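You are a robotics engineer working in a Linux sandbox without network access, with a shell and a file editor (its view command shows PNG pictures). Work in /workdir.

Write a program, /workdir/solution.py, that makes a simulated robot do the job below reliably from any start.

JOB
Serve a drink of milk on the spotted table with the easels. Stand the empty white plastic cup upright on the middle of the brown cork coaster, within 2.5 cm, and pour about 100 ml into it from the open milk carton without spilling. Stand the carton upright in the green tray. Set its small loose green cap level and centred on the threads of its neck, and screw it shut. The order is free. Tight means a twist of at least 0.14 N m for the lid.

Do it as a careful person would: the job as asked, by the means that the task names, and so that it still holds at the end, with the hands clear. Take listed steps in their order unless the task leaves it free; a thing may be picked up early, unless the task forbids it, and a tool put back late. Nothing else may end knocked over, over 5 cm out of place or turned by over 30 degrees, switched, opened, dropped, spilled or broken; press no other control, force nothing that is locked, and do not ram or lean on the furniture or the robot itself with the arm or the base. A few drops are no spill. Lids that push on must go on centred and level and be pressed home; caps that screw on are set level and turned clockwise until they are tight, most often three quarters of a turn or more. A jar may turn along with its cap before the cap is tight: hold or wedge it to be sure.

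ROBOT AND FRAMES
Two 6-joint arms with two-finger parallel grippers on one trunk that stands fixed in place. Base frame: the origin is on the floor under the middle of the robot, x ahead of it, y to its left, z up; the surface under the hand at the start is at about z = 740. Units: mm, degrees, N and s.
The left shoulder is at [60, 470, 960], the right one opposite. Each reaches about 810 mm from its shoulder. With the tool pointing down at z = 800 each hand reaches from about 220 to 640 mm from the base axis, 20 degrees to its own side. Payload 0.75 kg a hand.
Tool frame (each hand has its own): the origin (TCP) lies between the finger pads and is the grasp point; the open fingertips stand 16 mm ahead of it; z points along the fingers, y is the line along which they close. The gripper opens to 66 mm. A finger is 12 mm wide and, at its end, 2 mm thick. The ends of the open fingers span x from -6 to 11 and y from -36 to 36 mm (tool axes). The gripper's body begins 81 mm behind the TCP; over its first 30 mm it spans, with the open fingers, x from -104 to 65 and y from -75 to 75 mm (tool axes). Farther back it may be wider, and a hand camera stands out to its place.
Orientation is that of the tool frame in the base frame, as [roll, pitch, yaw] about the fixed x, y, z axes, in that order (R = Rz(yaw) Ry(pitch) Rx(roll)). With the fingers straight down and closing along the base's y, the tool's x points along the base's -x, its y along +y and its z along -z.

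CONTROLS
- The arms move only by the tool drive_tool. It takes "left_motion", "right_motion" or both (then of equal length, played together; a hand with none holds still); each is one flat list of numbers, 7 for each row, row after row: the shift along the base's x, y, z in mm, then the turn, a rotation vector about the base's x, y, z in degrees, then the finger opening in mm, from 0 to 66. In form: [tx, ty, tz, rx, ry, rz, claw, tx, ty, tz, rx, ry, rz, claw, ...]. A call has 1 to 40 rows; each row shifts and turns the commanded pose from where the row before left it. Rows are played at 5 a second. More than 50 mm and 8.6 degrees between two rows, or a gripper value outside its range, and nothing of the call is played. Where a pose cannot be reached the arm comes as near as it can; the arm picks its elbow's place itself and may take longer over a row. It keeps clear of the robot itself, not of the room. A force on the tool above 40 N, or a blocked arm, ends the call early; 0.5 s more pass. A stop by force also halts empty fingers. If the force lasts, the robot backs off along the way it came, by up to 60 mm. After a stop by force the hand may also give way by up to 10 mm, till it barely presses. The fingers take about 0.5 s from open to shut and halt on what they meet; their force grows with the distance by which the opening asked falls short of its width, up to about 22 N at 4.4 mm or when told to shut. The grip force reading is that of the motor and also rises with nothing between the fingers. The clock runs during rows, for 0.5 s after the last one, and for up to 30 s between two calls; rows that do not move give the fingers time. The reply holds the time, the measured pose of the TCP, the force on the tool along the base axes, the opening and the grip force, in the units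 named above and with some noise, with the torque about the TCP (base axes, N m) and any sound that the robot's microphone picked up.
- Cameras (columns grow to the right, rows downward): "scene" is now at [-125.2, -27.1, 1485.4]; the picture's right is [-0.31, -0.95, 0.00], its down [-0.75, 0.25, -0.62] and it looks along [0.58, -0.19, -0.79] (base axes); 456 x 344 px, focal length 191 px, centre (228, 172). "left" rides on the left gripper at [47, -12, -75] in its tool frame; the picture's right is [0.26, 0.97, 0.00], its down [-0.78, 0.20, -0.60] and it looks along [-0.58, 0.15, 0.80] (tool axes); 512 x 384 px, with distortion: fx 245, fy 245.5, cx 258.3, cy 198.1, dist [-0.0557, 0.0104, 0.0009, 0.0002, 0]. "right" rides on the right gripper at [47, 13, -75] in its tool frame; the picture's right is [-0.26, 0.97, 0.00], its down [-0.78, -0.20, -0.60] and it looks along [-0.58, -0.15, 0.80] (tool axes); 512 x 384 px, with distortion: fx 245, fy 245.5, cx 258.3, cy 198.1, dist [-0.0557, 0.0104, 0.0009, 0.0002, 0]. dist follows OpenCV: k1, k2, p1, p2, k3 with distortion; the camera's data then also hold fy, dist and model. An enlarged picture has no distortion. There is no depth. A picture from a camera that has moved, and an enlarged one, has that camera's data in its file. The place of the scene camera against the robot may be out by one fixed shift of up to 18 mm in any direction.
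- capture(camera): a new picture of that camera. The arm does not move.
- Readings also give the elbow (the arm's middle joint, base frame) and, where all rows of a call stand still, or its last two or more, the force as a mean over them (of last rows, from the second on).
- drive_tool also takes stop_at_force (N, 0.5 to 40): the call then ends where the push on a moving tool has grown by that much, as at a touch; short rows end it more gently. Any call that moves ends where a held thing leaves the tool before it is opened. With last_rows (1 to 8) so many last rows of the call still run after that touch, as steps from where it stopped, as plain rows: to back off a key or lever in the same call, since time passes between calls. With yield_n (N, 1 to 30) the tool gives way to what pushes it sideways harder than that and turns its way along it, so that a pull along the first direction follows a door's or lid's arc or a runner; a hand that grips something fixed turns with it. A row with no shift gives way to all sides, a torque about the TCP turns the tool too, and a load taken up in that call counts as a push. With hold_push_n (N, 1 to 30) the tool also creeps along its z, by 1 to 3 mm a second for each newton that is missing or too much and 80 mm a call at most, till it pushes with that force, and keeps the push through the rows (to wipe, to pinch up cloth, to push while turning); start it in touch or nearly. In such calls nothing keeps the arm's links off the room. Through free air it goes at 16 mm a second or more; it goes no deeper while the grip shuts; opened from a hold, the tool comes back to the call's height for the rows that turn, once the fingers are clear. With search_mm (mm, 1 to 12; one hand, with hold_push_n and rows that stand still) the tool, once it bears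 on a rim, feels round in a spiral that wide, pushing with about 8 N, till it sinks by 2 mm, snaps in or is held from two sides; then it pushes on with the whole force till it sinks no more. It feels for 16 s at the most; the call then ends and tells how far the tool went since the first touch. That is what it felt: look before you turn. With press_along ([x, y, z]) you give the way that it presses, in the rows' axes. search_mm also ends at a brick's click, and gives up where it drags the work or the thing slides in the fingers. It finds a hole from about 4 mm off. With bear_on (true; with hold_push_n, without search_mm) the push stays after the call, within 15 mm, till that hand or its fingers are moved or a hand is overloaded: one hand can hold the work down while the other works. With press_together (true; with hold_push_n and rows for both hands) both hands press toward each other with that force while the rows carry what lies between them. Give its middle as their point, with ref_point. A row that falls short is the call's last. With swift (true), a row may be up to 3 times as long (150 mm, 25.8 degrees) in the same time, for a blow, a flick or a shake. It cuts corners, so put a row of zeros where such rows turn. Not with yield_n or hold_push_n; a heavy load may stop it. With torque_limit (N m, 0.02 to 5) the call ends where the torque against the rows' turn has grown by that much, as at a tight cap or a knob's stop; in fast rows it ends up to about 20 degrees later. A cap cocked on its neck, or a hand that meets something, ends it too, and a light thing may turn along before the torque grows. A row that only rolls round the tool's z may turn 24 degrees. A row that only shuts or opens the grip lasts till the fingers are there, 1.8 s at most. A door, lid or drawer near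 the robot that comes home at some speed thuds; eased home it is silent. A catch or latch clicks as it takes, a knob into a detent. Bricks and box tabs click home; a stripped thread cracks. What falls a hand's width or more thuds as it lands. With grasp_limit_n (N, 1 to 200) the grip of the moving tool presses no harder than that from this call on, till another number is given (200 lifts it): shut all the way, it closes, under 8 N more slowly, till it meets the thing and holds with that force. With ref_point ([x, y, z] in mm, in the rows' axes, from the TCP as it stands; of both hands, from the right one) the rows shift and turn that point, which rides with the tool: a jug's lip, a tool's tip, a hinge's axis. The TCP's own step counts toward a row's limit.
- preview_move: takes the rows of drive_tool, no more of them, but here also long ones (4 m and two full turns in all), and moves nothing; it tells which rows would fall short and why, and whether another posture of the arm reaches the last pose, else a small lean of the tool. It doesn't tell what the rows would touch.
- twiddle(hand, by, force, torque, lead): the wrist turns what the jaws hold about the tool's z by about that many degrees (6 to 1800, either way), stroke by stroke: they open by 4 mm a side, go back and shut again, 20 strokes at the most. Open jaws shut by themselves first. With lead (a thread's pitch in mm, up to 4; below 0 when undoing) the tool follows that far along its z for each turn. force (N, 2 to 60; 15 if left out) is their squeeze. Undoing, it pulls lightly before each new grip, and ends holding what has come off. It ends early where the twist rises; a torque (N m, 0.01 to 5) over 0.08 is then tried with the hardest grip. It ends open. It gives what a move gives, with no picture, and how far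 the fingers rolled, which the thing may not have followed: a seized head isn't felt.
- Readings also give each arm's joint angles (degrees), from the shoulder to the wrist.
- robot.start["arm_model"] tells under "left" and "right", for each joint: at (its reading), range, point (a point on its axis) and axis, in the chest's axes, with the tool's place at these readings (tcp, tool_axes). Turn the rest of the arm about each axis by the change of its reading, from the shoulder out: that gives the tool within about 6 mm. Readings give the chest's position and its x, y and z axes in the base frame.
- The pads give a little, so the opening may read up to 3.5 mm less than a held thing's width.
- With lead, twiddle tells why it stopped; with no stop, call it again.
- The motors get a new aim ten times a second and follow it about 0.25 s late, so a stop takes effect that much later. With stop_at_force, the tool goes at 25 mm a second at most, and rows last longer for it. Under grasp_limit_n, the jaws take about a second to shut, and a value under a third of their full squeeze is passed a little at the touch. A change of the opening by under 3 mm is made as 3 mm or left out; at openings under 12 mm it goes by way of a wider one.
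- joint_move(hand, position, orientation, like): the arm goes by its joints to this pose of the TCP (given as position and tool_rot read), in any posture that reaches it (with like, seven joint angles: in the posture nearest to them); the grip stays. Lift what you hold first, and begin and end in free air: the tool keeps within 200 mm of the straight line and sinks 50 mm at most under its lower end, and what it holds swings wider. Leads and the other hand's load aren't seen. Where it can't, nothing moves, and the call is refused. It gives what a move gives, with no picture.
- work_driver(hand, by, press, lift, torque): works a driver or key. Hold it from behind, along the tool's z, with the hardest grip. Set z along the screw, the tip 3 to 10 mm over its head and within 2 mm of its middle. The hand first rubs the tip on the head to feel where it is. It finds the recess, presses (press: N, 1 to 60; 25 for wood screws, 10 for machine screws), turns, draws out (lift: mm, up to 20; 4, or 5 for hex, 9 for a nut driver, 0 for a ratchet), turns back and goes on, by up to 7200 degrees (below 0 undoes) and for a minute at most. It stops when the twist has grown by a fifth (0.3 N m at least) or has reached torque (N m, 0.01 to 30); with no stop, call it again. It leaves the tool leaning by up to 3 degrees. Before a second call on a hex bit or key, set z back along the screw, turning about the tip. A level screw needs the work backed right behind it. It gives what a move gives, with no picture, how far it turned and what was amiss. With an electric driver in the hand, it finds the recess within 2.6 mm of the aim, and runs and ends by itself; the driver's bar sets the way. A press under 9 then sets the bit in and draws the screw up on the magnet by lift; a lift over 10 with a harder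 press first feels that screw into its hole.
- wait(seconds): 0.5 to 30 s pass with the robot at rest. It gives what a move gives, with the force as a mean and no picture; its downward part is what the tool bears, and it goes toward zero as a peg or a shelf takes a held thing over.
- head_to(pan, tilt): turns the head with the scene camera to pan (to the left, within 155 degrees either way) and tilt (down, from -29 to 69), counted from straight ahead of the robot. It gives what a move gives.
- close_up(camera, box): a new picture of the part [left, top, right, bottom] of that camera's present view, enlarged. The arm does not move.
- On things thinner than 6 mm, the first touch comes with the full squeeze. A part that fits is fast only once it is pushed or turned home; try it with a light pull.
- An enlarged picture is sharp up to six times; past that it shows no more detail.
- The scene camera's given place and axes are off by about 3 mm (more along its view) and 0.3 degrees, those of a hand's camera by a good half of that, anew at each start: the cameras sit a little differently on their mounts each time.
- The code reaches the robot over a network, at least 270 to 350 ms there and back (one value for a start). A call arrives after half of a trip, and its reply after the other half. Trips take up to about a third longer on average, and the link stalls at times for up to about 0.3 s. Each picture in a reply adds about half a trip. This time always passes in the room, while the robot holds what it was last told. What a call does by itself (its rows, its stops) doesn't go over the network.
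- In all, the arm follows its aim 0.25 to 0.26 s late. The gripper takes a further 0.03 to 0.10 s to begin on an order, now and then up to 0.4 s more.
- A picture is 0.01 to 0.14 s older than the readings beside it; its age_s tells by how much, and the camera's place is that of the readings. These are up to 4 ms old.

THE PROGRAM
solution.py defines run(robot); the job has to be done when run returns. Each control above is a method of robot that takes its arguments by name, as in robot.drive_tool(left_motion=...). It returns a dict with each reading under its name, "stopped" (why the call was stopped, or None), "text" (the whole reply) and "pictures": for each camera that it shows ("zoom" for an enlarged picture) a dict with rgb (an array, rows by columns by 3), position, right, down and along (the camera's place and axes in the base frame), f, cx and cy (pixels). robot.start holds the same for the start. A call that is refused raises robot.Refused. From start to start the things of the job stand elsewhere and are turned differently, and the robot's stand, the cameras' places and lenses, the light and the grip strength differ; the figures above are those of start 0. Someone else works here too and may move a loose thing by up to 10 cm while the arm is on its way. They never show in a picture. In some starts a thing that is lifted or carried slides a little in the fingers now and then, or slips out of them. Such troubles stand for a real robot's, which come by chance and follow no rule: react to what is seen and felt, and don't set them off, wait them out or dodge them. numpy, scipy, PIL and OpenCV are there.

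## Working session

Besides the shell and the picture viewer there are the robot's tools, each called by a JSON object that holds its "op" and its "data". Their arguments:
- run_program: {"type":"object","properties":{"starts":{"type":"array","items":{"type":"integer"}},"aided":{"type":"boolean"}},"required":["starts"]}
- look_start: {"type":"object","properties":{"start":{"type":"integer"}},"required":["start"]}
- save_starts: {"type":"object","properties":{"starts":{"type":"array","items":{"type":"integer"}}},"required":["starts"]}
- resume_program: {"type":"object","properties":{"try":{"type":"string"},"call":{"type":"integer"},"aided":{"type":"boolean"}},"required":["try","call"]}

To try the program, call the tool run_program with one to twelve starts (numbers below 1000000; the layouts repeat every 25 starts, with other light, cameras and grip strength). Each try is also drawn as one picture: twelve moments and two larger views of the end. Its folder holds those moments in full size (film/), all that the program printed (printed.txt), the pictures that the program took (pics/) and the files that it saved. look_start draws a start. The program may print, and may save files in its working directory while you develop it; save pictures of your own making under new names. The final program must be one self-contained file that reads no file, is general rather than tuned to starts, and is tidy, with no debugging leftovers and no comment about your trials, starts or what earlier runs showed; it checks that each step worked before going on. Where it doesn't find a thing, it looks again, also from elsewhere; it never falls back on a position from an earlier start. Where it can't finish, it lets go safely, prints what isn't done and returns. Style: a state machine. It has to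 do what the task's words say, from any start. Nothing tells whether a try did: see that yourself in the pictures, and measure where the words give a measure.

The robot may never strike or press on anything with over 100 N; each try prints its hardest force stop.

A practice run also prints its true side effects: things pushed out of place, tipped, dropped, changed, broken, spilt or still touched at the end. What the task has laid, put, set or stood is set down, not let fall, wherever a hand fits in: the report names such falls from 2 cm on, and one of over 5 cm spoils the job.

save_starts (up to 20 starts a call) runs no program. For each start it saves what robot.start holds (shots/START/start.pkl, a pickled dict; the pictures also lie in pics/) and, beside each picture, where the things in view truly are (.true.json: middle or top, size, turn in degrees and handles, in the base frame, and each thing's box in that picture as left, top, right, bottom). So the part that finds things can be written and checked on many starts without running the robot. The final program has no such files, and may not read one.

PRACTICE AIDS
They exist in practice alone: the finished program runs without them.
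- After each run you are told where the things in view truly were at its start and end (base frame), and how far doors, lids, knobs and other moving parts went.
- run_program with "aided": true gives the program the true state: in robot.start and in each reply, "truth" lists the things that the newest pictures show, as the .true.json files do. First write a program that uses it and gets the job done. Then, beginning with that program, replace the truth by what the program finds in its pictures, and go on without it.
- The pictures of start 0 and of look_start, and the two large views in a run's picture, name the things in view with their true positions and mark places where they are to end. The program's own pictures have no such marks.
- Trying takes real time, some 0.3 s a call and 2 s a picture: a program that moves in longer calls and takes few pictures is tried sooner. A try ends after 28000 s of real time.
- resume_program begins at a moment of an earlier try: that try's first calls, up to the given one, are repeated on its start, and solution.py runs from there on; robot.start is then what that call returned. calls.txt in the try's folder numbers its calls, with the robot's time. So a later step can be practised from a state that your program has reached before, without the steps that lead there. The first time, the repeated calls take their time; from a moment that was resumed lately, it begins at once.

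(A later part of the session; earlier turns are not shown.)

```bash
cd /workdir; cat src/40_room.py src/45_milk.py
```

```text
# ---------------------------------------------------------------- the room

AMPLE, GOOD, FAIR, LEAST = 25.0, 14.0, 9.0, 2.0


class Room:
    """What the arms must keep clear of, as boxes with rounded upright edges; from `edge` on there is surely table."""

    def __init__(self, base):
        self.edge = np.inf
        self.boxes = {"table": (Pose((600, 0, TABLE - 200)), (900, 2000, 200), 0),
                      "platform": (Pose(base + (-125, 0, 635)), (302, 700, 200), 0),
                      "head": (Pose(base + (-160, 0, 1480)), (130, 130, 130), 130)}

    def put(self, kind, pose):
        self.edge = min(self.edge, kind.corners(pose)[:, 0].min())
        if kind is TRAY:
            for x, y in ((1, 0), (-1, 0), (0, 1), (0, -1)):
                self.boxes[f"tray {x} {y}"] = (pose @ Pose((98 * x, 78 * y, 12.5)), (2 if x else 100, 2 if y else 80, 12.5), 0)
        else:
            self.boxes[kind.name] = (pose @ Pose((0, 0, kind.half[2])), kind.half, kind.half[0] * kind.round)
        if kind is CARTON:
            self.boxes["neck"] = (pose @ Pose((0, 0, CARTON_TOP)), (12, 12, NECK_TOP - CARTON_TOP), 12)

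    def changed(self, kind, pose=None):
        """A copy of the room with one thing elsewhere, or gone."""
        room = copy.copy(self)
        room.boxes = {name: box for name, box in self.boxes.items() if name not in (kind.name, "neck" * (kind is CARTON))}
        if pose is not None:
            room.put(kind, pose)
        return room

    def put_easel(self, number, front, low, high):
        """A ledge with the frame behind it, a board that leans back from it, and a picture on the board."""
        middle, half = (low + high) / 2, (high - low) / 2
        board = Pose((front + 13, middle, TABLE + 25), about_y(34))
        self.boxes[f"frame {number}"] = (Pose((front + 170, middle, TABLE + 25)), (168, half, 28), 0)
        self.boxes[f"board {number}"] = (board @ Pose((25, 0, 190)), (25, half, 190), 0)
        self.boxes[f"picture {number}"] = (board @ Pose((0, np.sign(middle) * 85, 225)), (19, half, 225), 0)

    def distances(self, balls, names):
        """How far each ball is from each of the named boxes."""
        poses, halves, rounds = zip(*(self.boxes[name] for name in names))
        rounds = np.array(rounds, float)[:, None]
        local = np.einsum("bnj,bji->bni", balls[:, :3] - np.array([pose.p for pose in poses])[:, None],
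                          np.array([pose.R for pose in poses]))
        out = np.abs(local) - np.array(halves, float)[:, None]
        flat = out[..., :2] + rounds[..., None]
        out = np.stack([length(np.maximum(flat, 0)) + np.minimum(flat.max(-1), 0) - rounds, out[..., 2]], -1)
        return length(np.maximum(out, 0)) + np.minimum(out.max(-1), 0) - balls[:, 3]

    def vacant(self, points):
        """Which points on the table have no furniture on them."""
        balls = np.c_[points.reshape(-1, 3)[:, :2], np.tile((TABLE + 5, 0), (points.size // 3, 1))]
        return (self.distances(balls, list(self.boxes)).min(0) > 0).reshape(points.shape[:-1])

    def floor_gap(self, points):
        """How far points just above the table are from all that stands on it, and from its edge."""
        names = [name for name in self.boxes if name != "table"]
        return min(self.distances(np.c_[points, np.zeros(len(points))], names).min(), points[:, 0].min() - self.edge + GOOD + 20)

    def gaps(self, arm, path, opening=66.0, load=None, near=(), other=None):
        """Least distance, at each posture of a path, to the boxes and to the `other` arm's balls.

        The fingers and the load may come `near` the named boxes.
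        """
        names = list(self.boxes)
        balls = np.array([arm.balls(q, opening) for q in path])
        exempt = np.arange(balls.shape[1]) < 2 * len(arm.FINGER)
        if load is not None:
            carried = np.array([np.c_[arm.tool(q).apply(load), np.zeros(len(load))] for q in path])
            balls, exempt = np.concatenate([balls, carried], 1), np.r_[exempt, [True] * len(load)]
        gaps = self.distances(balls.reshape(-1, 4), names).reshape(len(names), len(path), -1)
        least = np.where((np.isin(names, near)[:, None] & exempt)[:, None], np.inf, gaps).min((0, 2))
        if other is not None:
            ours = balls[:, :, None]
            least = np.minimum(least, (length(ours[..., :3] - other[:, :3]) - ours[..., 3] - other[:, 3]).min((1, 2)) - 10)
        return least

    def merit(self, arm, path, *args, **options):
        """How much room a path leaves, to things and to the arm's limits; the scale is mm."""
        if path is None:
            return -np.inf
        return min(self.gaps(arm, path, *args, **options).min(), 2 * arm.ease(path), AMPLE)

    def route(self, arm, goal, other, margin=30.0):
        """Postures, joined by straight joint moves, that take an empty hand to the goal posture; or None.

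        Two trees grow from the ends towards random postures and each other. Near the ends, less room is asked.
        """
        ends = np.array([arm.q, goal])
        room_at_ends = self.gaps(arm, ends, arm.claw, other=other) - 2
        tools = np.array([arm.tool(q).p for q in ends])

        def reach(start, end):
            """The part of a straight move that is free."""
            path = np.linspace(start, end, int(np.abs(end - start).max() / 2.5) + 2)
            away = length(np.array([arm.tool(q).p for q in path])[:, None] - tools)
            need = np.minimum(margin, (room_at_ends + 0.12 * away).min(1))
            blocked = np.r_[False, self.gaps(arm, path[1:], arm.claw, other=other) < need[1:], True]
            return path[np.argmax(blocked) - 1], not blocked[:-1].any()

        def grow(tree, target):
            branch = min(tree, key=lambda branch: length((branch[-1] - target) * (3, 3, 2, 1, 1, 0.5)))
            end, arrived = reach(branch[-1], target)
            tree.append(branch + [end])
            return arrived

        random = np.random.default_rng(0)
        low = np.maximum(ends.min(0) - (20, 40, 40, 20, 20, 20), arm.chain.low + arm.MARGIN)
        high = np.minimum(ends.max(0) + (20, 5, 10, 20, 20, 20), arm.chain.high - 5)
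        trees = [[[q]] for q in ends]
        for attempt in range(500):
            ours, theirs = trees[attempt % 2], trees[1 - attempt % 2]
            if attempt:
                grow(ours, ours[0][0] + random.uniform(0.2, 1) * (random.uniform(low, high) - ours[0][0]))
            if grow(theirs, ours[-1][-1]):
                break
        else:
            return None
        stops, route = trees[0][-1] + trees[1][-1][-2::-1], [ends[0]]
        while len(stops) > 1:
            stops = stops[next((i for i in range(len(stops) - 1, 1, -1) if reach(stops[0], stops[i])[1]), 1):]
            route.append(stops[0])
        for part, joints, i in product((1, 0.5, 0.5, 0.3), ([2], [1], [0], [3, 4, 5]), range(1, len(route) - 1)):
            tighter = route[i].copy()
            tighter[joints] += part * ((route[i - 1] + route[i + 1]) / 2 - route[i])[joints]
            if reach(route[i - 1], tighter)[1] and reach(tighter, route[i + 1])[1]:
                route[i] = tighter
        return route[1:]


def surface(kind):
    """Points that stand for a carried thing."""
    half_x, half_y, half_z = kind.half
    if kind.round:
        return np.r_[circle(half_x, 2 * half_z, 12), circle(0.7 * half_x, 0, 8)]
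    ring = np.r_[rectangle(half_x, half_y), rectangle(half_x / 3, half_y), [[half_x, 0, 0], [-half_x, 0, 0]]]
    return np.concatenate([ring + z * UP for z in np.linspace(0, 2 * half_z, 8)])


# ---------------------------------------------------------------- the milk in the cup

def wall_radius(height):
    return 22.0 + 12.0 * height / CUP_HEIGHT


def volume_at(level):
    """Millilitres that fill the cup to a height above its foot."""
    floor = 2.0
    low, high = wall_radius(floor), wall_radius(level)
    return np.pi / 3000 * max(level - floor, 0) * (low ** 2 + low * high + high ** 2)


def far_wall(cup, eye, heights):
    """Points on the part of the inner wall that faces the eye, in rows of equal height."""
    angles = np.radians(heading_of(cup.p - eye) + np.linspace(-40, 40, 41))
    radii = wall_radius(heights)[:, None]
    return cup.p + np.stack([radii * np.cos(angles), radii * np.sin(angles), heights[:, None] + 0 * angles], -1)


class Gauge:
    """Reads the milk's level on the cup's far wall, against a picture of the empty cup."""

    HEIGHTS = np.arange(76, 2, -0.5)

    def __init__(self, cup, view, hiders):
        self.empty, self.seen = self.unroll(cup, view, hiders)

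    def unroll(self, cup, view, hiders):
        """The wall's brightness by height and angle, and where it is in sight."""
        eye = view.pose.p
        wall = far_wall(cup, eye, self.HEIGHTS)
        pixels = view.project(wall)
        at_rim = view.on_level(pixels, cup.p[2] + CUP_HEIGHT)
        colour = view.sample(pixels)
        seen = (length((at_rim - cup.p)[..., :2]) < CUP_RADIUS - 2.5) & ~hidden(view, wall, hiders) & (colour.max(-1) > 35)
        return cv2.GaussianBlur(logs(colour).mean(-1), (0, 0), 1.5), seen

    def read(self, cup, view, hiders):
        """Millilitres in the cup; 0 while no level shows."""
        light, seen = self.unroll(cup, view, hiders)
        change, seen = light - self.empty, seen & self.seen
        rise = np.ma.masked_array(change[6:] - change[:-6], ~(seen[6:] & seen[:-6]))
        edge = np.where(rise.count(1) >= 10, np.ma.median(rise, 1).filled(0), 0)
        row = np.argmax(edge)
        return volume_at(self.HEIGHTS[row + 3]) if edge[row] > 0.07 else 0.0
```

```bash
cd /workdir; cat src/50_plan.py
```

```text
# ---------------------------------------------------------------- planning

class Grasp:
    """A way to hold a thing: the tool's pose and the way out in the thing's frame, and what the fingers do.

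    On the way in, the hand's camera looks at `shape` before it goes to each of the `stops`: a part
    of the way, and how exactly to stand there.
    """

    def __init__(self, kind, tool, way, opening, force, widths, penalty, stops, shape=None):
        self.kind, self.tool, self.way = kind, tool, np.array(way, float)
        self.stops, self.shape, self.depth_doubt = stops, shape or kind, 2.0 * (kind is CARTON)
        self.opening, self.force, self.widths, self.penalty = opening, force, widths, penalty
        self.before = tool.shifted(way)

    def holds(self, opening):
        return self.widths[0] < opening < self.widths[1]


def rim_grasp(side, pitch, flipped):
    tool = Pose((0, side * 33.2, 71), turn([-side * 8.4, 0, 0]) @ aimed((0, 0, 0), 0, pitch, flipped).R)
    return Grasp(CUP, tool, -55 * tool.R[:, 2], 32, 8, (0.8, 12), 0.2 * (80 - pitch) + 2 * (not flipped), ((0.6, 2.5), (0, None)))


TOP_GRASPS = [Grasp(CARTON, aimed((0, 0, 165), 0, pitch, flipped), (0, 0, 65), 66, 200, (54, 63.5), 0.12 * abs(pitch - 75) + 1.5 * (not flipped), ((0.8, 1.3), (0, None)))
              for pitch, flipped in product((72, 88, 55, 38), (True, False))]
SIDE_GRASPS = [Grasp(CARTON, aimed((-7, 0, 97), 0, pitch), (-62, 0, 15), 66, 200, (54, 63.5), 0.1 * pitch, ((1, 1.3), (0.65, None), (0, None)), CARTON_BODY)
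               for pitch in (5, 17, 29)]
RIM_GRASPS = [rim_grasp(*choice) for choice in product((1, -1), (80, 62), (True, False))]
CAP_GRASPS = [Grasp(CAP, aimed((0, 0, 17.5), 0, 90), (0, 0, 40), 44, 15, (22, 30), 0, ((0.4, 1.2), (0, 1.2)))]

Load = namedtuple("Load", "grasp hold origin")
Pick = namedtuple("Pick", "merit arm grasp pose before at")
Slide = namedtuple("Slide", "merit poses end")
Carry = namedtuple("Carry", "merit slide poses end")
Pour = namedtuple("Pour", "merit heading side ready")

READY_TILT, EMPTY_TILT, FIRST_TILT, LAST_TILT = 55.0, 67.0, 75.0, 110.0
CAP_HEADINGS = (15, -10, 40)
BENDS = [(0, 0.5), (70, 0.5), (-70, 0.5), (0, 0.15), (0, 0.85), (140, 0.5), (-140, 0.5)]
CARTON_SKIN = np.concatenate([np.linspace(a, b, 12) for z in (0, *range(112, 193, 8))
                              for a, b in zip(rectangle(45, 30.5, z), np.roll(rectangle(45, 30.5, z), 1, 0))])


def best_of(options, enough=GOOD):
    """The first option that is good enough, else the best that will do at all, else None."""
    best = None
    for option in options:
        if option is not None and option[0] > (best[0] if best else LEAST):
            best = option
            if option[0] >= enough:
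                break
    return best


def plan_picks(room, arms, pose, grasps):
    """All ways to take a thing where it stands, the best first. `pose` in each is turned to suit the grasp."""
    kind, picks = grasps[0].kind, []
    near = kind.name, "neck", "coaster", "carton" if pose.p[2] > TABLE + CARTON_TOP else "table"
    for arm, grasp, yaw in product(arms, grasps, range(0, 360, 20 if kind.round else 180)):
        thing = pose @ Pose(R=about_z(yaw))
        for q in arm.postures(thing @ grasp.before):
            path = arm.line(q, thing @ grasp.tool, step=24)
            merit = room.merit(arm, path, grasp.opening, near=near)
            if merit > LEAST:
                picks.append(Pick(merit, arm, grasp, thing, q, path[-1]))
    return sorted(picks, key=lambda pick: pick.grasp.penalty - pick.merit - 0.03 * pick.arm.ease(pick.at))


def lifting(arm, q):
    """How easily the arm lifts the carton from a posture."""
    rise = arm.line(q, arm.tool(q).shifted(45 * UP), step=24)
    return arm.reserve(rise + [rise[-1] - (0, 1, 0, 0, 0, 0)]) if rise else -np.inf


def plan_slide(room, arm, q, load, other):
    """How to draw a carton that stands too far out over the table, until the arm can lift it; or None."""
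    start = arm.tool(q)

    def ways():
        yield Slide(lifting(arm, q), [], q)
        for distance, swerve in product((35, 70, 105), (0, 25, -25, 50, -50)):
            end = start.shifted(distance * about_z(heading_of(arm.chain.shoulder - start.p) + swerve)[:, 0] + 3 * UP)
            path = arm.line(q, end, step=24)
            if path:
                skin = [arm.tool(stop).apply(load) for stop in (path[len(path) // 2], path[-1])]
                yield Slide(min(room.merit(arm, path, 60, near=("table",), other=other), room.floor_gap(np.concatenate(skin)),
                                arm.reserve(path, lifted=False), lifting(arm, path[-1])), [end], path[-1])

    return best_of(ways(), FAIR)


def plan_carry(room, arm, q, kind, hold, goal, other=None):
    """The lowest clear way for a held thing to a goal pose; `hold` is the tool's pose in the thing's frame."""
    load, slide = hold.local(surface(kind)), Slide(AMPLE, [], q)
    if kind is CARTON and arm.tool(q).apply(load)[:, 2].min() < TABLE + 15:
        slide = plan_slide(room, arm, q, load, other)
        if slide is None:
            return None
    ends = arm.tool(slide.end), goal @ hold
    across = np.cross(UP, ends[1].p - ends[0].p)
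    across /= max(length(across), 1e-9)

    def ways():
        for height in (22, 45, 72, 108, 150, 235):
            high, over = (end.shifted(max(0, TABLE + height - end.apply(load)[:, 2].min()) * UP) for end in ends)
            rise = arm.line(slide.end, high, step=24)
            for bend, turned in BENDS if rise and arm.postures(over) else ():
                middle = Pose((high.p + over.p) / 2 + bend * across, high.towards(over, turned).R)
                way = arm.line(rise[-1], middle, over, step=24)
                merit = room.merit(arm, way, 60, load, other=other)
                fall = merit > LEAST and arm.line(way[-1], ends[1], step=24)
                if fall:
                    merit = min(merit, slide.merit, room.merit(arm, rise + fall, 60, near=("table", "coaster"), other=other),
                                arm.reserve(rise + way + fall) if kind is CARTON else AMPLE)
                    yield Carry(merit, slide.poses, [high, middle, over], fall[-1])

    return best_of(ways(), min(GOOD + 2, slide.merit))


def in_tray(tray, carton, margin=0.0):
    return bool(np.all(np.abs(tray.local(CARTON.corners(carton))[:, :2]) < np.array([100, 80]) - margin))


def tray_spots(tray, most_yaw=105):
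    """Poses for the carton that leave room to the tray's walls."""
    for yaw, x, y in product(range(0, most_yaw + 1, 15), (0, -18, 18, -36, 36), (0, -15, 15, -30, 30)):
        spot = standing(*(tray.p[:2] + (x, y)), TABLE + TRAY_FLOOR, yaw)
        if in_tray(tray, spot, 12):
            yield spot


def table_spots(room, at):
    """Poses for the carton on the table between tray and coaster, out of the cup's way."""
    room, skin = room.changed(CARTON), surface(CARTON)
    across = np.linspace(at[TRAY].p, at[COASTER].p, 21)[8:15, :2]
    for yaw, x in product(range(0, 106, 15), (0, -30, 30, -60, 60, -90, 90, -120)):
        spots = [standing(*(place + (x, 0)), TABLE, yaw) for place in across]
        spots = [spot for spot in spots if room.floor_gap(spot.apply(skin)) > GOOD - 2 and length((spot.p - at[CUP].p)[:2]) > 130]
        yield from spots[:1] + spots[2:][-1:]


def spout(cup, pour, tilt):
    """The tilted carton's pose: its lip over the cup, its body just clear of the rim and the table."""
    R = about_z(pour.heading) @ about_y(tilt) @ about_z(-pour.side)
    lip = LIP_RADIUS * about_z(pour.side)[:, 0] + NECK_TOP * UP
    pose = Pose(cup.p - 8 * about_z(pour.heading)[:, 0] - R @ lip, R)
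    points = pose.apply(CARTON_SKIN) - cup.p
    off_rim = np.maximum(length(points[:, :2]) - CUP_RADIUS - 6, 0)
    return pose.shifted(max(np.max(CUP_HEIGHT + 11 - 1.5 * off_rim - points[:, 2]), 22 - points[:, 2].min()) * UP)


def plan_pours(room, arm, hold, cup, scene):
    """All ways to tilt the carton over the cup with the milk's level in view, the best first."""
    load, pours = hold.local(surface(CARTON)), []
    wall = far_wall(cup, scene.pose.p, np.array([35.0, 52.0])).reshape(-1, 3)
    for heading, side in product(range(40, 290, 15), range(-90, 91, 30)):
        pour = Pour(0, heading, side, None)
        for q in arm.postures(spout(cup, pour, READY_TILT) @ hold):
            poses = [spout(cup, pour, tilt) for tilt in (EMPTY_TILT, 90, LAST_TILT)]
            if np.any([hidden(scene, wall, [CARTON.corners(pose, 4)]) for pose in poses], 0).mean() > 0.4:
                break
            path = arm.line(q, *[pose @ hold for pose in poses], step=24)
            merit = room.merit(arm, path, 60, load, near=("cup",))
            if merit > LEAST:
                merit = min(merit, arm.reserve(path + path[::-1]))
                blocked = np.any([hidden(scene, wall, [CARTON.corners(pose, 4)]) for pose in poses], 0)
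                for balls in (arm.balls(q, 60) for q in (path[-1], path[-5])):
                    off = np.cross(balls[:, None, :3] - scene.pose.p, unit(wall - scene.pose.p))
                    blocked |= np.any(length(off) < balls[:, 3:] + 3, 0)
                pours.append(Pour(min(merit, AMPLE - 45 * blocked.mean()), heading, side, q))
    return sorted((pour for pour in pours if pour.merit > LEAST), key=lambda pour: -pour.merit - 0.07 * abs(pour.side))


def plan_way_to_pour(room, arm, q, hold, cup, pours):
    """The best of the pours that the carton can be carried to from posture q, as (merit, pour, carry), or None."""
    def ways():
        for pour in [pour for pour in pours if pour.ready[4] * q[4] > 0][:5]:
            carry = plan_carry(room, arm, q, CARTON, hold, spout(cup, pour, READY_TILT))
            if carry and np.abs(carry.end - pour.ready).max() < 5:
                yield min(pour.merit, carry.merit), pour, carry

    return best_of(ways())


def plan_serving(room, arm, spots, cup, scene, reach=lambda spot: (AMPLE,)):
    """A side pick of the carton, at one of the spots, that leads to a pour: (merit, pick, how it gets there), or None."""
    empty = room.changed(CARTON).changed(CUP, cup)
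    pours = {grasp: plan_pours(empty, arm, grasp.tool, cup, scene) for grasp in SIDE_GRASPS}

    def promise(pick):
        return min(pick.merit, max((pour.merit for pour in pours[pick.grasp] if pour.ready[4] * pick.at[4] > 0), default=0))

    def ways():
        picks = [pick for spot in spots for pick in plan_picks(empty.changed(CARTON, spot), [arm], spot, SIDE_GRASPS) if promise(pick)]
        for pick in sorted(picks, key=lambda pick: pick.grasp.penalty - min(promise(pick), lifting(arm, pick.at)) - 0.03 * arm.ease(pick.at))[:60]:
            move = reach(pick.pose)
            if move:
                way = plan_way_to_pour(empty, arm, pick.at, pick.grasp.tool, cup, pours[pick.grasp])
                yield way and (min(pick.merit, move[0], way[0]), pick, move)

    return best_of(islice(ways(), 15))


def plan_move(room, picks, goals, other=None):
    """The best pick and the goal to which it carries a thing, as (merit, pick, goal), or None."""
    def ways():
        for pick in picks:
            arm, grasp, empty = pick.arm, pick.grasp, room.changed(pick.grasp.kind)
            for goal in goals(pick.pose):
                for q in arm.postures(goal @ grasp.before):
                    merit = q[4] * pick.at[4] > 0 and empty.merit(arm, arm.line(q, goal @ grasp.tool, step=24), near=("table", "coaster"))
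                    if merit > LEAST:
                        carry = plan_carry(empty, arm, pick.at, grasp.kind, grasp.tool, goal, other)
                        yield carry and (min(pick.merit, carry.merit, merit), pick, goal)

    return best_of(islice(ways(), 8))


def carton_picks(room, arms, pose):
    """The ways to take the carton and move it, best from above."""
    picks = plan_picks(room, arms, pose, TOP_GRASPS) + plan_picks(room, arms, pose, SIDE_GRASPS)
    merits = {id(pick): plan_slide(room.changed(CARTON), pick.arm, pick.at, pick.grasp.tool.local(surface(CARTON)), None) for pick in picks}
    return sorted((pick for pick in picks if merits[id(pick)]), key=lambda pick: -min(merits[id(pick)].merit, pick.merit, GOOD))


def either_way(spots):
    return [spot @ Pose(R=about_z(yaw)) for spot in spots for yaw in (0, 180)]


def plan_staging(room, arms, at, cup, scene):
    """A move of the carton to where the right hand can take it to pour: (merit, pick, goal), or None."""
    picks = carton_picks(room, arms, at[CARTON])
    plans = (plan_serving(room, arms[0], spots, cup, scene, lambda spot: plan_move(room, picks, lambda _: either_way([spot])))
             for spots in (tray_spots(at[TRAY]), table_spots(room, at)))
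    serving = best_of(plans, FAIR + 2)
    return serving and (serving[0], *serving[2][1:])


def plan_storing(room, arms, at):
    """Any move of the carton into the tray: (merit, pick, goal), or None."""
    spots = either_way(tray_spots(at[TRAY], 165))
    return plan_move(room, carton_picks(room, arms, at[CARTON]), lambda pose: sorted(spots, key=lambda spot: abs(wrap(spot.yaw - pose.yaw)))[::5])


def over_neck(carton):
    """Poses for the cap from which it goes straight down onto the neck."""
    return [standing(*carton.apply((NECK_TOP + 25) * UP), heading) for heading in CAP_HEADINGS]


def plan_capping(room, arm, at, other):
    """A pick of the cap from which it gets over the neck, as (merit, pick), or None."""
    ways = ((pick, plan_carry(room.changed(CAP), arm, pick.at, CAP, pick.grasp.tool, goal, other))
            for pick in plan_picks(room, [arm], at[CAP], CAP_GRASPS)[:6] for goal in over_neck(at[CARTON]))
    return best_of(carry and (min(pick.merit, carry.merit), pick) for pick, carry in ways)


def plan_stands(room, arms, at):
    """Places in the tray where the right hand can hold the carton while the left one caps it, the best first."""
    (right, left), stands = arms, []
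    grasp, hold, _ = right.load
    for spot in tray_spots(at[TRAY]):
        there = room.changed(CARTON, spot)
        capping = left.postures(over_neck(spot)[0] @ CAP_GRASPS[0].tool)
        for q in right.postures(spot @ hold):
            merit = there.merit(right, right.line(q, (spot @ hold).shifted(spot.R @ grasp.way), step=24), near=("carton", "table"))
            if merit > LEAST and q[4] * right.q[4] > 0 and capping:
                seated = left.chain.solve(left.chain.tool(capping[0]).shifted(-25 * UP), capping[0])
                rolls = [np.r_[seated[:5], roll] for roll in range(-180, 180, 20)]
                merit = min(merit, there.gaps(left, rolls, 38, near=("carton", "neck"), other=right.balls(q, 60)).min(),
                            2 * left.ease(capping[0]) + 4, right.reserve([q, q]))
                off_cap = length(CARTON.corners(spot)[:, :2] - at[CAP].p[:2]).min() - 85 if CAP in at else AMPLE
                stands.append((min(merit, off_cap, GOOD + 6) + 0.02 * min(off_cap, 50) + 0.03 * right.ease(q), spot))
    return [spot for _, spot in sorted(stands, key=lambda stand: -stand[0])[:12]]
```

```bash
cd /workdir; cat src/60_skills.py
```

```text
# ---------------------------------------------------------------- looking and handling

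class Eyes:
    """Keeps track of where the things stand."""

    SURE = {CARTON: 0.55, CUP: 0.5, TRAY: 0.35, COASTER: 0.35, CAP: 0.55}

    def __init__(self, robot):
        self.robot, self.cloth, self.at = robot, Cloth(), {}
        self.arms = self.right, self.left = Arm(robot, "right"), Arm(robot, "left")
        self.scene = self.furniture = None

    @property
    def room(self):
        room = self.furniture
        for kind, pose in self.at.items():
            room = room.changed(kind, pose)
        return room

    def zoom(self, point, radius):
        reply = self.robot.close_up(camera="scene", box=self.scene.box(np.array(point, float), radius))
        return View(reply["pictures"]["zoom"]).placed(self.scene.pose)

    def zoom_on(self, kind, pose):
        return self.zoom(pose.apply(kind.level * UP), length(kind.half[:2]))

    def overview(self):
        return [self.zoom((430, y, TABLE), 250) for y in (260, -260)]

    def sight(self, arm):
        """A picture from a hand's camera, by which its readings are corrected as well."""
        picture = self.robot.capture(camera=arm.side)["pictures"][arm.side]
        if not arm.load or arm.load.grasp.kind is CAP:
            arm.sight(picture, self.cloth)
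        return arm.view(picture)

    def hiders(self, kind, arms=True):
        """The tall things that may stand in front of this one, and the arms that hang over it."""
        poses = {**{arm.load.grasp.kind: arm.carried for arm in self.arms if arm.load}, **self.at}
        taller = {CARTON: (), CUP: (CARTON,)}.get(kind, (CARTON, CUP))
        hulls = [hull for arm in self.arms if arms for hull in arm.hulls()]
        return hulls + [tall.corners(poses[tall], 1) for tall in taller if tall in poses]

    def in_sight(self, kind):
        """The share of a thing's outline that nothing hides from the scene camera."""
        outline = self.at[kind].apply(silhouette(kind.parts[0][0], self.scene, self.at[kind])[0])
        return 1 - hidden(self.scene, outline, self.hiders(kind)).mean()

    def level(self, kind, pose):
        """The height on which a thing stands at that place."""
        for support, top in ((TRAY, TRAY_FLOOR), (COASTER, COASTER_HEIGHT)):
            if kind not in (TRAY, COASTER) and support in self.at:
                if np.all(np.abs(self.at[support].local(pose.p)[:2]) < support.half[:2]):
                    return TABLE + top
        return TABLE

    def confirm(self, kind, guess, enough, view=None):
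        """Takes the thing's pose from a close view of the guessed place, if enough of its outline shows there."""
        pose = standing(*guess.p[:2], self.level(kind, guess), guess.yaw)
        pose, share = kind.fit(pose, [view or self.zoom_on(kind, pose)], hiders=self.hiders(kind, view is None))
        if share > enough:
            self.at[kind] = pose
        return share > enough

    def search(self, kind, views, by_hand=False):
        """Looks for a thing all over the table or, if it had a place, round that."""
        def possible(points):
            near = length((points - self.at[kind].p)[..., :2]) < 140 if kind in self.at else True
            return near & self.furniture.vacant(points)

        found = kind.search(views, self.hiders(kind, not by_hand), possible)
        return found is not None and self.confirm(kind, found[0], self.SURE[kind], views[0] if by_hand else None)

    def find(self, kind):
        """Looks for a thing where it was, then elsewhere. One that can't be seen there is taken to have stayed."""
        sight = self.in_sight(kind) if kind in self.at else None
        if sight and sight > 0.3 and self.confirm(kind, self.at[kind], (self.SURE[kind] + 0.12) * min(sight / 0.8, 1)):
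            return True
        return self.search(kind, self.overview()) or sight is not None and sight < 0.45

    def still_there(self, kind):
        before = self.at[kind]
        if not self.find(kind) or length(self.at[kind].p - before.p) > 7:
            raise Trouble(f"the {kind.name} is not where it was")

    def follow_load(self, arm, shape, view, doubt, least=0.0):
        """Learns how the load lies in the hand now, if that differs by more than `least`."""
        expected = arm.carried
        pose, share = shape.refit(expected, [view], doubt, 0.65)
        if share > 0.4 and length(expected.gap(pose)) > least:
            arm.load = arm.load._replace(hold=pose.inverse() @ arm.pose)


class Hands(Eyes):
    """Moves the arms about, takes things and sets them down."""

    PARKING = {"right": (250, -560, 1080), "left": (230, 400, 1080)}
    LOOKOUTS = {"right": [(320, -260, 1040), (240, -80, 1020)], "left": [(220, 220, 1040), (260, 80, 1020)]}

    def other(self, arm):
        other = self.left if arm is self.right else self.right
        return other.balls(other.q, other.opening)

    @staticmethod
    def swing(arm, q):
        if q[4] * arm.q[4] < 0 or min(abs(q[4]), abs(arm.q[4])) < 15:
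            arm.jump(q)
        else:
            arm.follow(np.linspace(arm.q, q, 20), 1.15)

    def travel(self, arm, goal, check=False):
        """Takes an empty hand to a posture; with `check`, it stops short to correct its readings."""
        route = self.room.route(arm, goal, self.other(arm))
        if route is None:
            raise Trouble("no free way for the arm")
        for q in route[:-1]:
            self.swing(arm, q)
        if check:
            pose, there = arm.tool(goal), arm.balls(goal, 0)[:, :3]
            far = [q for q in np.linspace(arm.q, goal, 60)[5:] if length(arm.balls(q, 0)[:, :3] - there).max() > 70]
            if far:
                self.swing(arm, far[-1])
                self.sight(arm)
                goal = arm.chain.solve(pose.shifted(-arm.error[6:]), goal)
        self.swing(arm, goal)

    def hover(self, arm, point):
        """Takes an empty hand, pointing down, to a place high above the table."""
        pose = aimed(point, 0, 90)
        if length(arm.pose.gap(pose)) > 30:
            self.travel(arm, max(arm.postures(pose), key=lambda q: q[4]))

    def park(self):
        for arm in self.arms[::-1]:
            if not arm.load:
                self.hover(arm, self.PARKING[arm.side])

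    def look_round(self, kind):
        """Looks for a thing with the free hands' cameras."""
        for arm in (self.arms if kind is not CAP else self.arms[::-1]):
            for point in () if arm.load else self.LOOKOUTS[arm.side]:
                self.hover(arm, point)
                if self.search(kind, [self.sight(arm)], by_hand=True):
                    return self.park()
            self.park()
        raise Trouble(f"the {kind.name} can't be found")

    def aim(self, arm, grasp, pose):
        """The pose of a thing as the hand's camera sees it from close by."""
        kind, view = grasp.kind, self.sight(arm)
        seen, share = grasp.shape.fit(pose, [view], (5, 5, grasp.depth_doubt, 0, 0, 2 * (not kind.round)), (9, 6, 4, 2.5, 1.5, 1.5))
        if share < 0.35:
            raise Trouble(f"the {kind.name} is not in front of the hand")
        return seen

    def take(self, pick):
        arm, grasp, pose = pick.arm, pick.grasp, pick.pose
        arm.claw = grasp.opening
        self.travel(arm, pick.before, check=True)
        arm.exit = arm.pose, grasp.opening
        for part, within in grasp.stops:
            pose = self.aim(arm, grasp, pose)
            arm.go(pose @ grasp.tool.shifted(part * grasp.way), speed=0.35, within=within)
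        if length(arm.pose.p - (pose @ grasp.tool).p) > 7:
            raise Trouble(f"the fingers did not get round the {grasp.kind.name}")
        arm.grip(0, grasp.force)
        if not grasp.holds(arm.opening):
            raise Trouble(f"the {grasp.kind.name} is not between the fingers")
        arm.load, arm.exit = Load(grasp, pose.inverse() @ arm.pose, self.at.pop(grasp.kind)), None

    def carry(self, arm, carry):
        self.at.pop(arm.load.grasp.kind, None)
        for pose in carry.slide:
            arm.go(pose, speed=0.25, free=False)
        arm.go(carry.poses[0], speed=0.4, within=5)
        if arm.pose.p[2] < carry.poses[0].p[2] - 10:
            arm.strength = min(arm.strength, arm.burden(arm.q)) - 0.3
            arm.relax()
            raise Trouble("the arm does not lift so far out")
        arm.go(*carry.poses[1:], speed=0.7)
        if not arm.load.grasp.holds(arm.opening):
            raise Trouble(f"the {arm.load.grasp.kind.name} has slipped")

    def carry_to(self, arm, goals):
        """Carries the load to above the first goal that there is a good way to; returns that goal."""
        grasp, hold, _ = arm.load
        room = self.room.changed(grasp.kind)
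        ways = ((plan_carry(room, arm, arm.q, grasp.kind, hold, goal, self.other(arm)), goal) for goal in goals)
        best = best_of(carry and (carry.merit, carry, goal) for carry, goal in ways)
        if best is None:
            raise Trouble(f"no free way for the {grasp.kind.name}")
        self.carry(arm, best[1])
        return best[2]

    def set_down(self, arm, goal):
        """Lowers the load onto a place below it, until it stands there."""
        kind = arm.load.grasp.kind
        arm.go((goal @ arm.load.hold).shifted(9 * UP), speed=0.35)
        if not arm.lower(arm.carried.p[2] - goal.p[2], 5.0):
            raise Trouble(f"the {kind.name} finds nothing to stand on")
        arm.relax()
        self.at[kind] = standing(*arm.carried.p[:2], goal.p[2], arm.carried.yaw)

    def release(self, arm):
        """Opens the hand and backs it out the way it came."""
        if arm.load:
            grasp = arm.load.grasp
            arm.load, arm.exit = None, (arm.pose @ grasp.tool.inverse() @ grasp.before, grasp.opening)
        if arm.exit:
            (pose, opening), arm.exit = arm.exit, None
            arm.grip(opening)
            arm.go(pose, speed=0.4)
```

```bash
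cd /workdir; cat src/70_job.py
```

```text
# ---------------------------------------------------------------- the job

class Job(Hands):
    """The state machine. Each state is a method that returns the next one; `choose` goes by what is seen."""

    DRINK, ENOUGH, TIGHT = 100.0, 92.0, 0.24

    def __init__(self, robot):
        super().__init__(robot)
        self.gauge, self.milk, self.goal = None, 0.0, None
        self.staged = self.served = self.shut = False

    def work(self):
        state, troubles = self.begin, Counter()
        for _ in range(120):
            try:
                state = state()
            except (Trouble, self.robot.Refused, ValueError, LookupError) as trouble:
                print(f"{state.__name__}: {trouble}")
                troubles[state] += 1
                state = self.recover if troubles[state] < 5 else None
            if state is None:
                break
        self.wind_up()

    def off_centre(self):
        return length((self.at[CUP].p - self.at[COASTER].p)[:2])

    def holding(self, grasps):
        return next((arm for arm in self.arms if arm.load and arm.load.grasp in grasps), None)

    # ---- finding out what is to do

    def begin(self):
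        """Ties cameras and arms to the cloth, clears the view, and maps the furniture."""
        pictures = self.robot.start["pictures"]
        if self.scene is None and self.cloth.locate([View(pictures["scene"])], 1.0, 14):
            for arm in self.arms:
                arm.sight(pictures[arm.side], self.cloth)
        for arm in self.arms:
            arm.jump(arm.chain.solve(aimed(self.PARKING[arm.side], 0, 90), arm.q))
        self.robot.head_to(pan=0, tilt=50)
        self.scene = View(self.robot.capture(camera="scene")["pictures"]["scene"])
        views = self.overview()
        located = self.cloth.locate(views, 1.0, 17)
        if located is None:
            raise Trouble("the spotted table is not in view")
        self.scene = self.scene.placed(located[0])
        views = [view.placed(located[0]) for view in views]
        for arm in self.arms:
            if arm.sighted_at is None:
                self.sight(arm)
        self.furniture = Room(self.right.error[6:] * (1, 1, 0))
        self.search(CARTON, views)
        for number, easel in enumerate(find_easels(views, self.hiders(CUP, arms=False))):
            self.furniture.put_easel(number, *easel)
        for kind in KINDS[1:]:
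            self.search(kind, views)
        for kind in KINDS:
            if kind not in self.at:
                self.look_round(kind)
        return self.choose

    def survey(self):
        """Finds all things anew that no hand holds."""
        self.park()
        held = [arm.load.grasp.kind for arm in self.arms if arm.load]
        for kind in KINDS:
            if kind is CAP and self.shut:
                self.at.pop(CAP, None)
            elif kind not in held and not self.find(kind):
                self.at.pop(kind, None)
                self.look_round(kind)
        return self.choose

    def choose(self):
        cup_placed = CUP in self.at and self.off_centre() < (22 if self.milk else 14)
        carton_placed = CARTON in self.at and in_tray(self.at[TRAY], self.at[CARTON], 2)
        if self.holding(RIM_GRASPS):
            return self.set_cup
        if self.holding(TOP_GRASPS + SIDE_GRASPS):
            if self.goal:
                return self.set_carton
            if cup_placed and not self.served:
                return self.pour
            if not carton_placed:
                return self.stand_carton
            if self.shut or not self.served:
                return self.let_go
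            return self.seat_cap if self.holding(CAP_GRASPS) else self.take_cap
        if not self.served and not self.staged:
            return self.stage_carton
        if not cup_placed:
            return self.take_cup
        if not self.shut:
            return self.take_carton
        return None if carton_placed else self.store_carton

    def recover(self):
        """Frees the hands that hold nothing any more."""
        for arm in self.arms:
            arm.read(self.robot.wait(seconds=0.5))
            if not arm.load or not arm.load.grasp.holds(arm.opening):
                self.release(arm)
        return self.survey if self.furniture else self.begin

    # ---- moving the carton: that clears the cup's way, and turns the carton for the pouring hand

    def stage_carton(self):
        """Moves the carton if that makes it easier to move the cup and to pour."""
        room, cup = self.room, self.at[COASTER].at_height(TABLE + COASTER_HEIGHT)
        plans = [plan_serving(room, self.right, [self.at[CARTON]], cup, self.scene)]
        if self.off_centre() > 14:
            plans.append(self.plan_cup())
        merit = min(plan[0] if plan else 0 for plan in plans) - 5 * (min(map(self.in_sight, (CUP, COASTER))) < 0.8)
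        move = merit < GOOD and plan_staging(room, self.arms, self.at, cup, self.scene)
        if move and move[0] > merit + 2:
            return self.move_carton(move)
        self.staged = True
        return self.choose if merit > LEAST else self.store_carton

    def store_carton(self):
        move = plan_storing(self.room, self.arms, self.at)
        if move is None:
            raise Trouble("no way to move the carton")
        return self.move_carton(move)

    def move_carton(self, move):
        _, pick, self.goal = move
        self.take(pick)
        return self.set_carton

    def set_carton(self):
        arm, room = self.holding(TOP_GRASPS + SIDE_GRASPS), self.room.changed(CARTON)
        goals = [self.goal, *islice(tray_spots(self.at[TRAY], 360), 0, None, 13)]
        goal = self.carry_to(arm, [goal for goal in goals if room.floor_gap(goal.apply(surface(CARTON))) > 5])
        self.still_there(TRAY)
        self.set_down(arm, goal)
        self.release(arm)
        self.staged = True
        return self.survey

    # ---- the cup

    def cup_goals(self, cup):
        return [standing(*self.at[COASTER].p[:2], TABLE + COASTER_HEIGHT, cup.yaw + swivel) for swivel in (0, -40, 40)]

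    def plan_cup(self):
        return plan_move(self.room, plan_picks(self.room, self.arms, self.at[CUP], RIM_GRASPS), self.cup_goals)

    def take_cup(self):
        move = self.plan_cup()
        if (move is None or move[0] < FAIR) and not in_tray(self.at[TRAY], self.at[CARTON]):
            return self.store_carton
        if move is None:
            raise Trouble("no way to move the cup")
        self.take(move[1])
        return self.set_cup

    def set_cup(self):
        arm = self.holding(RIM_GRASPS)
        goal = self.carry_to(arm, self.cup_goals(arm.carried))
        self.set_down(arm, goal)
        self.release(arm)
        return self.survey

    # ---- the milk

    def take_carton(self):
        """Takes the carton by its sides: to pour from it, or to hold it while it is capped."""
        room, carton = self.room, self.at[CARTON]
        if self.served:
            plan = best_of((pick.merit, pick) for pick in plan_picks(room, [self.right], carton, SIDE_GRASPS))
        else:
            plan = plan_serving(room, self.right, [carton], self.at[CUP], self.scene)
        if plan is None:
            return self.stage_carton
        self.goal = None
        self.take(plan[1])
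        return self.choose

    def pour(self):
        arm, room = self.right, self.room.changed(CARTON)
        cup, hold = self.at[CUP], arm.load.hold
        way = plan_way_to_pour(room, arm, arm.q, hold, cup, plan_pours(room, arm, hold, cup, self.scene))
        if way is None:
            raise Trouble("no way to pour")
        _, pour, carry = way
        self.carry(arm, carry)
        self.tilt_to(pour, READY_TILT)
        self.still_there(CUP)
        try:
            self.fill(pour)
        finally:
            if arm.load.grasp.holds(arm.opening):
                arm.go(*[spout(cup, pour, tilt) @ arm.load.hold for tilt in (70, READY_TILT)], speed=0.6)
        return self.choose

    def tilt_to(self, pour, tilt, speed=0.4):
        """Tilts the carton over the cup and looks: how it lies in the hand, and how much milk there is."""
        arm, cup = self.right, self.at[CUP]
        arm.go(spout(cup, pour, tilt) @ arm.load.hold, speed=speed)
        view = self.zoom(cup.p + 90 * UP, 60)
        self.follow_load(arm, CARTON, view, (4, 4, 4, 2, 2, 2), least=2.0)
        hiders = [CARTON.corners(arm.carried, 3), *arm.hulls()]
        if tilt <= EMPTY_TILT and not self.milk:
            self.gauge = Gauge(cup, view, hiders)
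        return self.gauge.read(cup, view, hiders)

    def fill(self, pour):
        """Tilts on by small steps, holds the flow to a trickle, and stops ahead of the mark."""
        tilt, flow = FIRST_TILT, 0.0
        self.tilt_to(pour, EMPTY_TILT)
        while not self.served:
            since = self.right.time
            milk = self.tilt_to(pour, tilt)
            span = self.right.time - since
            milk = milk if milk > self.milk - 10 else self.milk + flow * span
            flow, self.milk = max(milk - self.milk, 0) / span, milk
            dry = tilt >= LAST_TILT and flow < 0.5
            if milk + 1.4 * flow > self.DRINK + 1 or dry:
                self.tilt_to(pour, tilt - 14, speed=1.0)
                self.robot.wait(seconds=3)
                self.milk, flow = self.tilt_to(pour, tilt - 14) or milk, 0.0
                self.served = self.milk > self.ENOUGH or dry
            else:
                wanted = np.clip((self.DRINK - milk) / 8, 2.5, 6)
                tilt = min(tilt + np.clip(0.3 * (wanted - flow), -1.5, 1.2), LAST_TILT)

    def stand_carton(self):
        arm = self.right
        self.find(TRAY)
        goal = self.carry_to(arm, plan_stands(self.room.changed(CARTON), self.arms, self.at))
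        self.follow_load(arm, CARTON, self.zoom_on(CARTON, arm.carried), (4, 4, 4, 2, 2, 2))
        self.still_there(TRAY)
        self.set_down(arm, goal)
        if not self.confirm(CARTON, self.at[CARTON], 0.45):
            raise Trouble("the carton does not stand as it should")
        return self.choose

    # ---- the cap

    def take_cap(self):
        if not self.find(CAP):
            raise Trouble("the cap is not to be seen")
        plan = plan_capping(self.room, self.left, self.at, self.other(self.left))
        if plan is None:
            del self.at[CARTON]
            raise Trouble("the carton stands badly for capping")
        self.take(plan[1])
        return self.seat_cap

    def measure_cap(self):
        """Sees cap and neck from two sides; returns the shift that would lay the cap's rim on the neck's."""
        arm = self.left
        views = [self.sight(arm), self.zoom_on(CARTON, self.at[CARTON].shifted(20 * UP))]
        cap, share = CAP.refit(arm.carried, views, (4, 4, 4, 0.5, 0.5, 0), 0.55)
        carton, carton_share = CARTON.fit(self.at[CARTON], views, (4, 4, 4, 1, 1, 2), hiders=[CAP.corners(cap)])
        if share < 0.3 or carton_share < 0.3:
            raise Trouble("cap and neck are not both to be seen")
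        arm.load, self.at[CARTON] = arm.load._replace(hold=cap.inverse() @ arm.pose), carton
        return carton.apply(NECK_TOP * UP) - cap.p

    def seat_cap(self):
        arm = self.left
        self.carry_to(arm, over_neck(self.at[CARTON]))
        level = aimed((0, 0, 0), arm.carried.yaw, 90).R
        for _ in range(4):
            for height in (12, 4):
                arm.go(Pose(self.measure_cap() + arm.pose.p + height * UP, level), speed=0.3, within=0.8)
            arm.lower(9, 3.0)
            miss = self.measure_cap()
            if miss[2] > 2.5 and length(miss[:2]) < 3:
                return self.screw_cap
            arm.go(arm.pose.shifted(14 * UP), speed=0.3)
        raise Trouble("the cap does not go onto the threads")

    def screw_cap(self):
        """Turns the cap, with a new grip where the wrist's travel ends, until its twist says tight."""
        arm, turned = self.left, 0.0
        while arm.twist < self.TIGHT:
            if turned > 1100 or not arm.load.grasp.holds(arm.opening):
                raise Trouble("the cap does not get tight")
            travel = arm.read_q[5] - arm.chain.low[5] - 12
            if travel < 10:
                arm.relax()
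                arm.grip(arm.load.grasp.opening - 6)
                arm.roll(-200)
                arm.grip(0, arm.load.grasp.force)
            else:
                step = min(travel, 45 if turned < 180 and arm.twist < 0.07 else 12)
                arm.roll(step)
                turned += step
        self.shut = True
        return self.let_go

    # ---- the end

    def let_go(self):
        for arm in self.arms[::-1]:
            if arm.load:
                arm.relax()
                self.release(arm)
        return self.survey

    def wind_up(self):
        """Puts down what is still held, and tells what is not done."""
        for arm in self.arms[::-1]:
            try:
                if arm.load and arm.load.grasp.holds(arm.opening) and arm.load.grasp.kind not in self.at:
                    self.set_down(arm, self.carry_to(arm, [arm.load.origin]))
                self.release(arm)
            except (Trouble, self.robot.Refused) as trouble:
                print(f"the {arm.side} hand could not be freed: {trouble}")
        known = self.at.keys()
        done = {"the cup is not on the coaster": {CUP, COASTER} <= known and self.off_centre() < 25,
                f"the cup holds only {self.milk:.0f} ml": self.milk > self.ENOUGH,
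                "the carton is not in the tray": {CARTON, TRAY} <= known and in_tray(self.at[TRAY], self.at[CARTON]),
                "the cap is not screwed on": self.shut}
        missing = [words for words, true in done.items() if not true]
        print("Not done: " + "; ".join(missing) if missing else f"Done: {self.milk:.0f} ml served, carton shut and in the tray.")


def run(robot):
    Job(robot).work()
```

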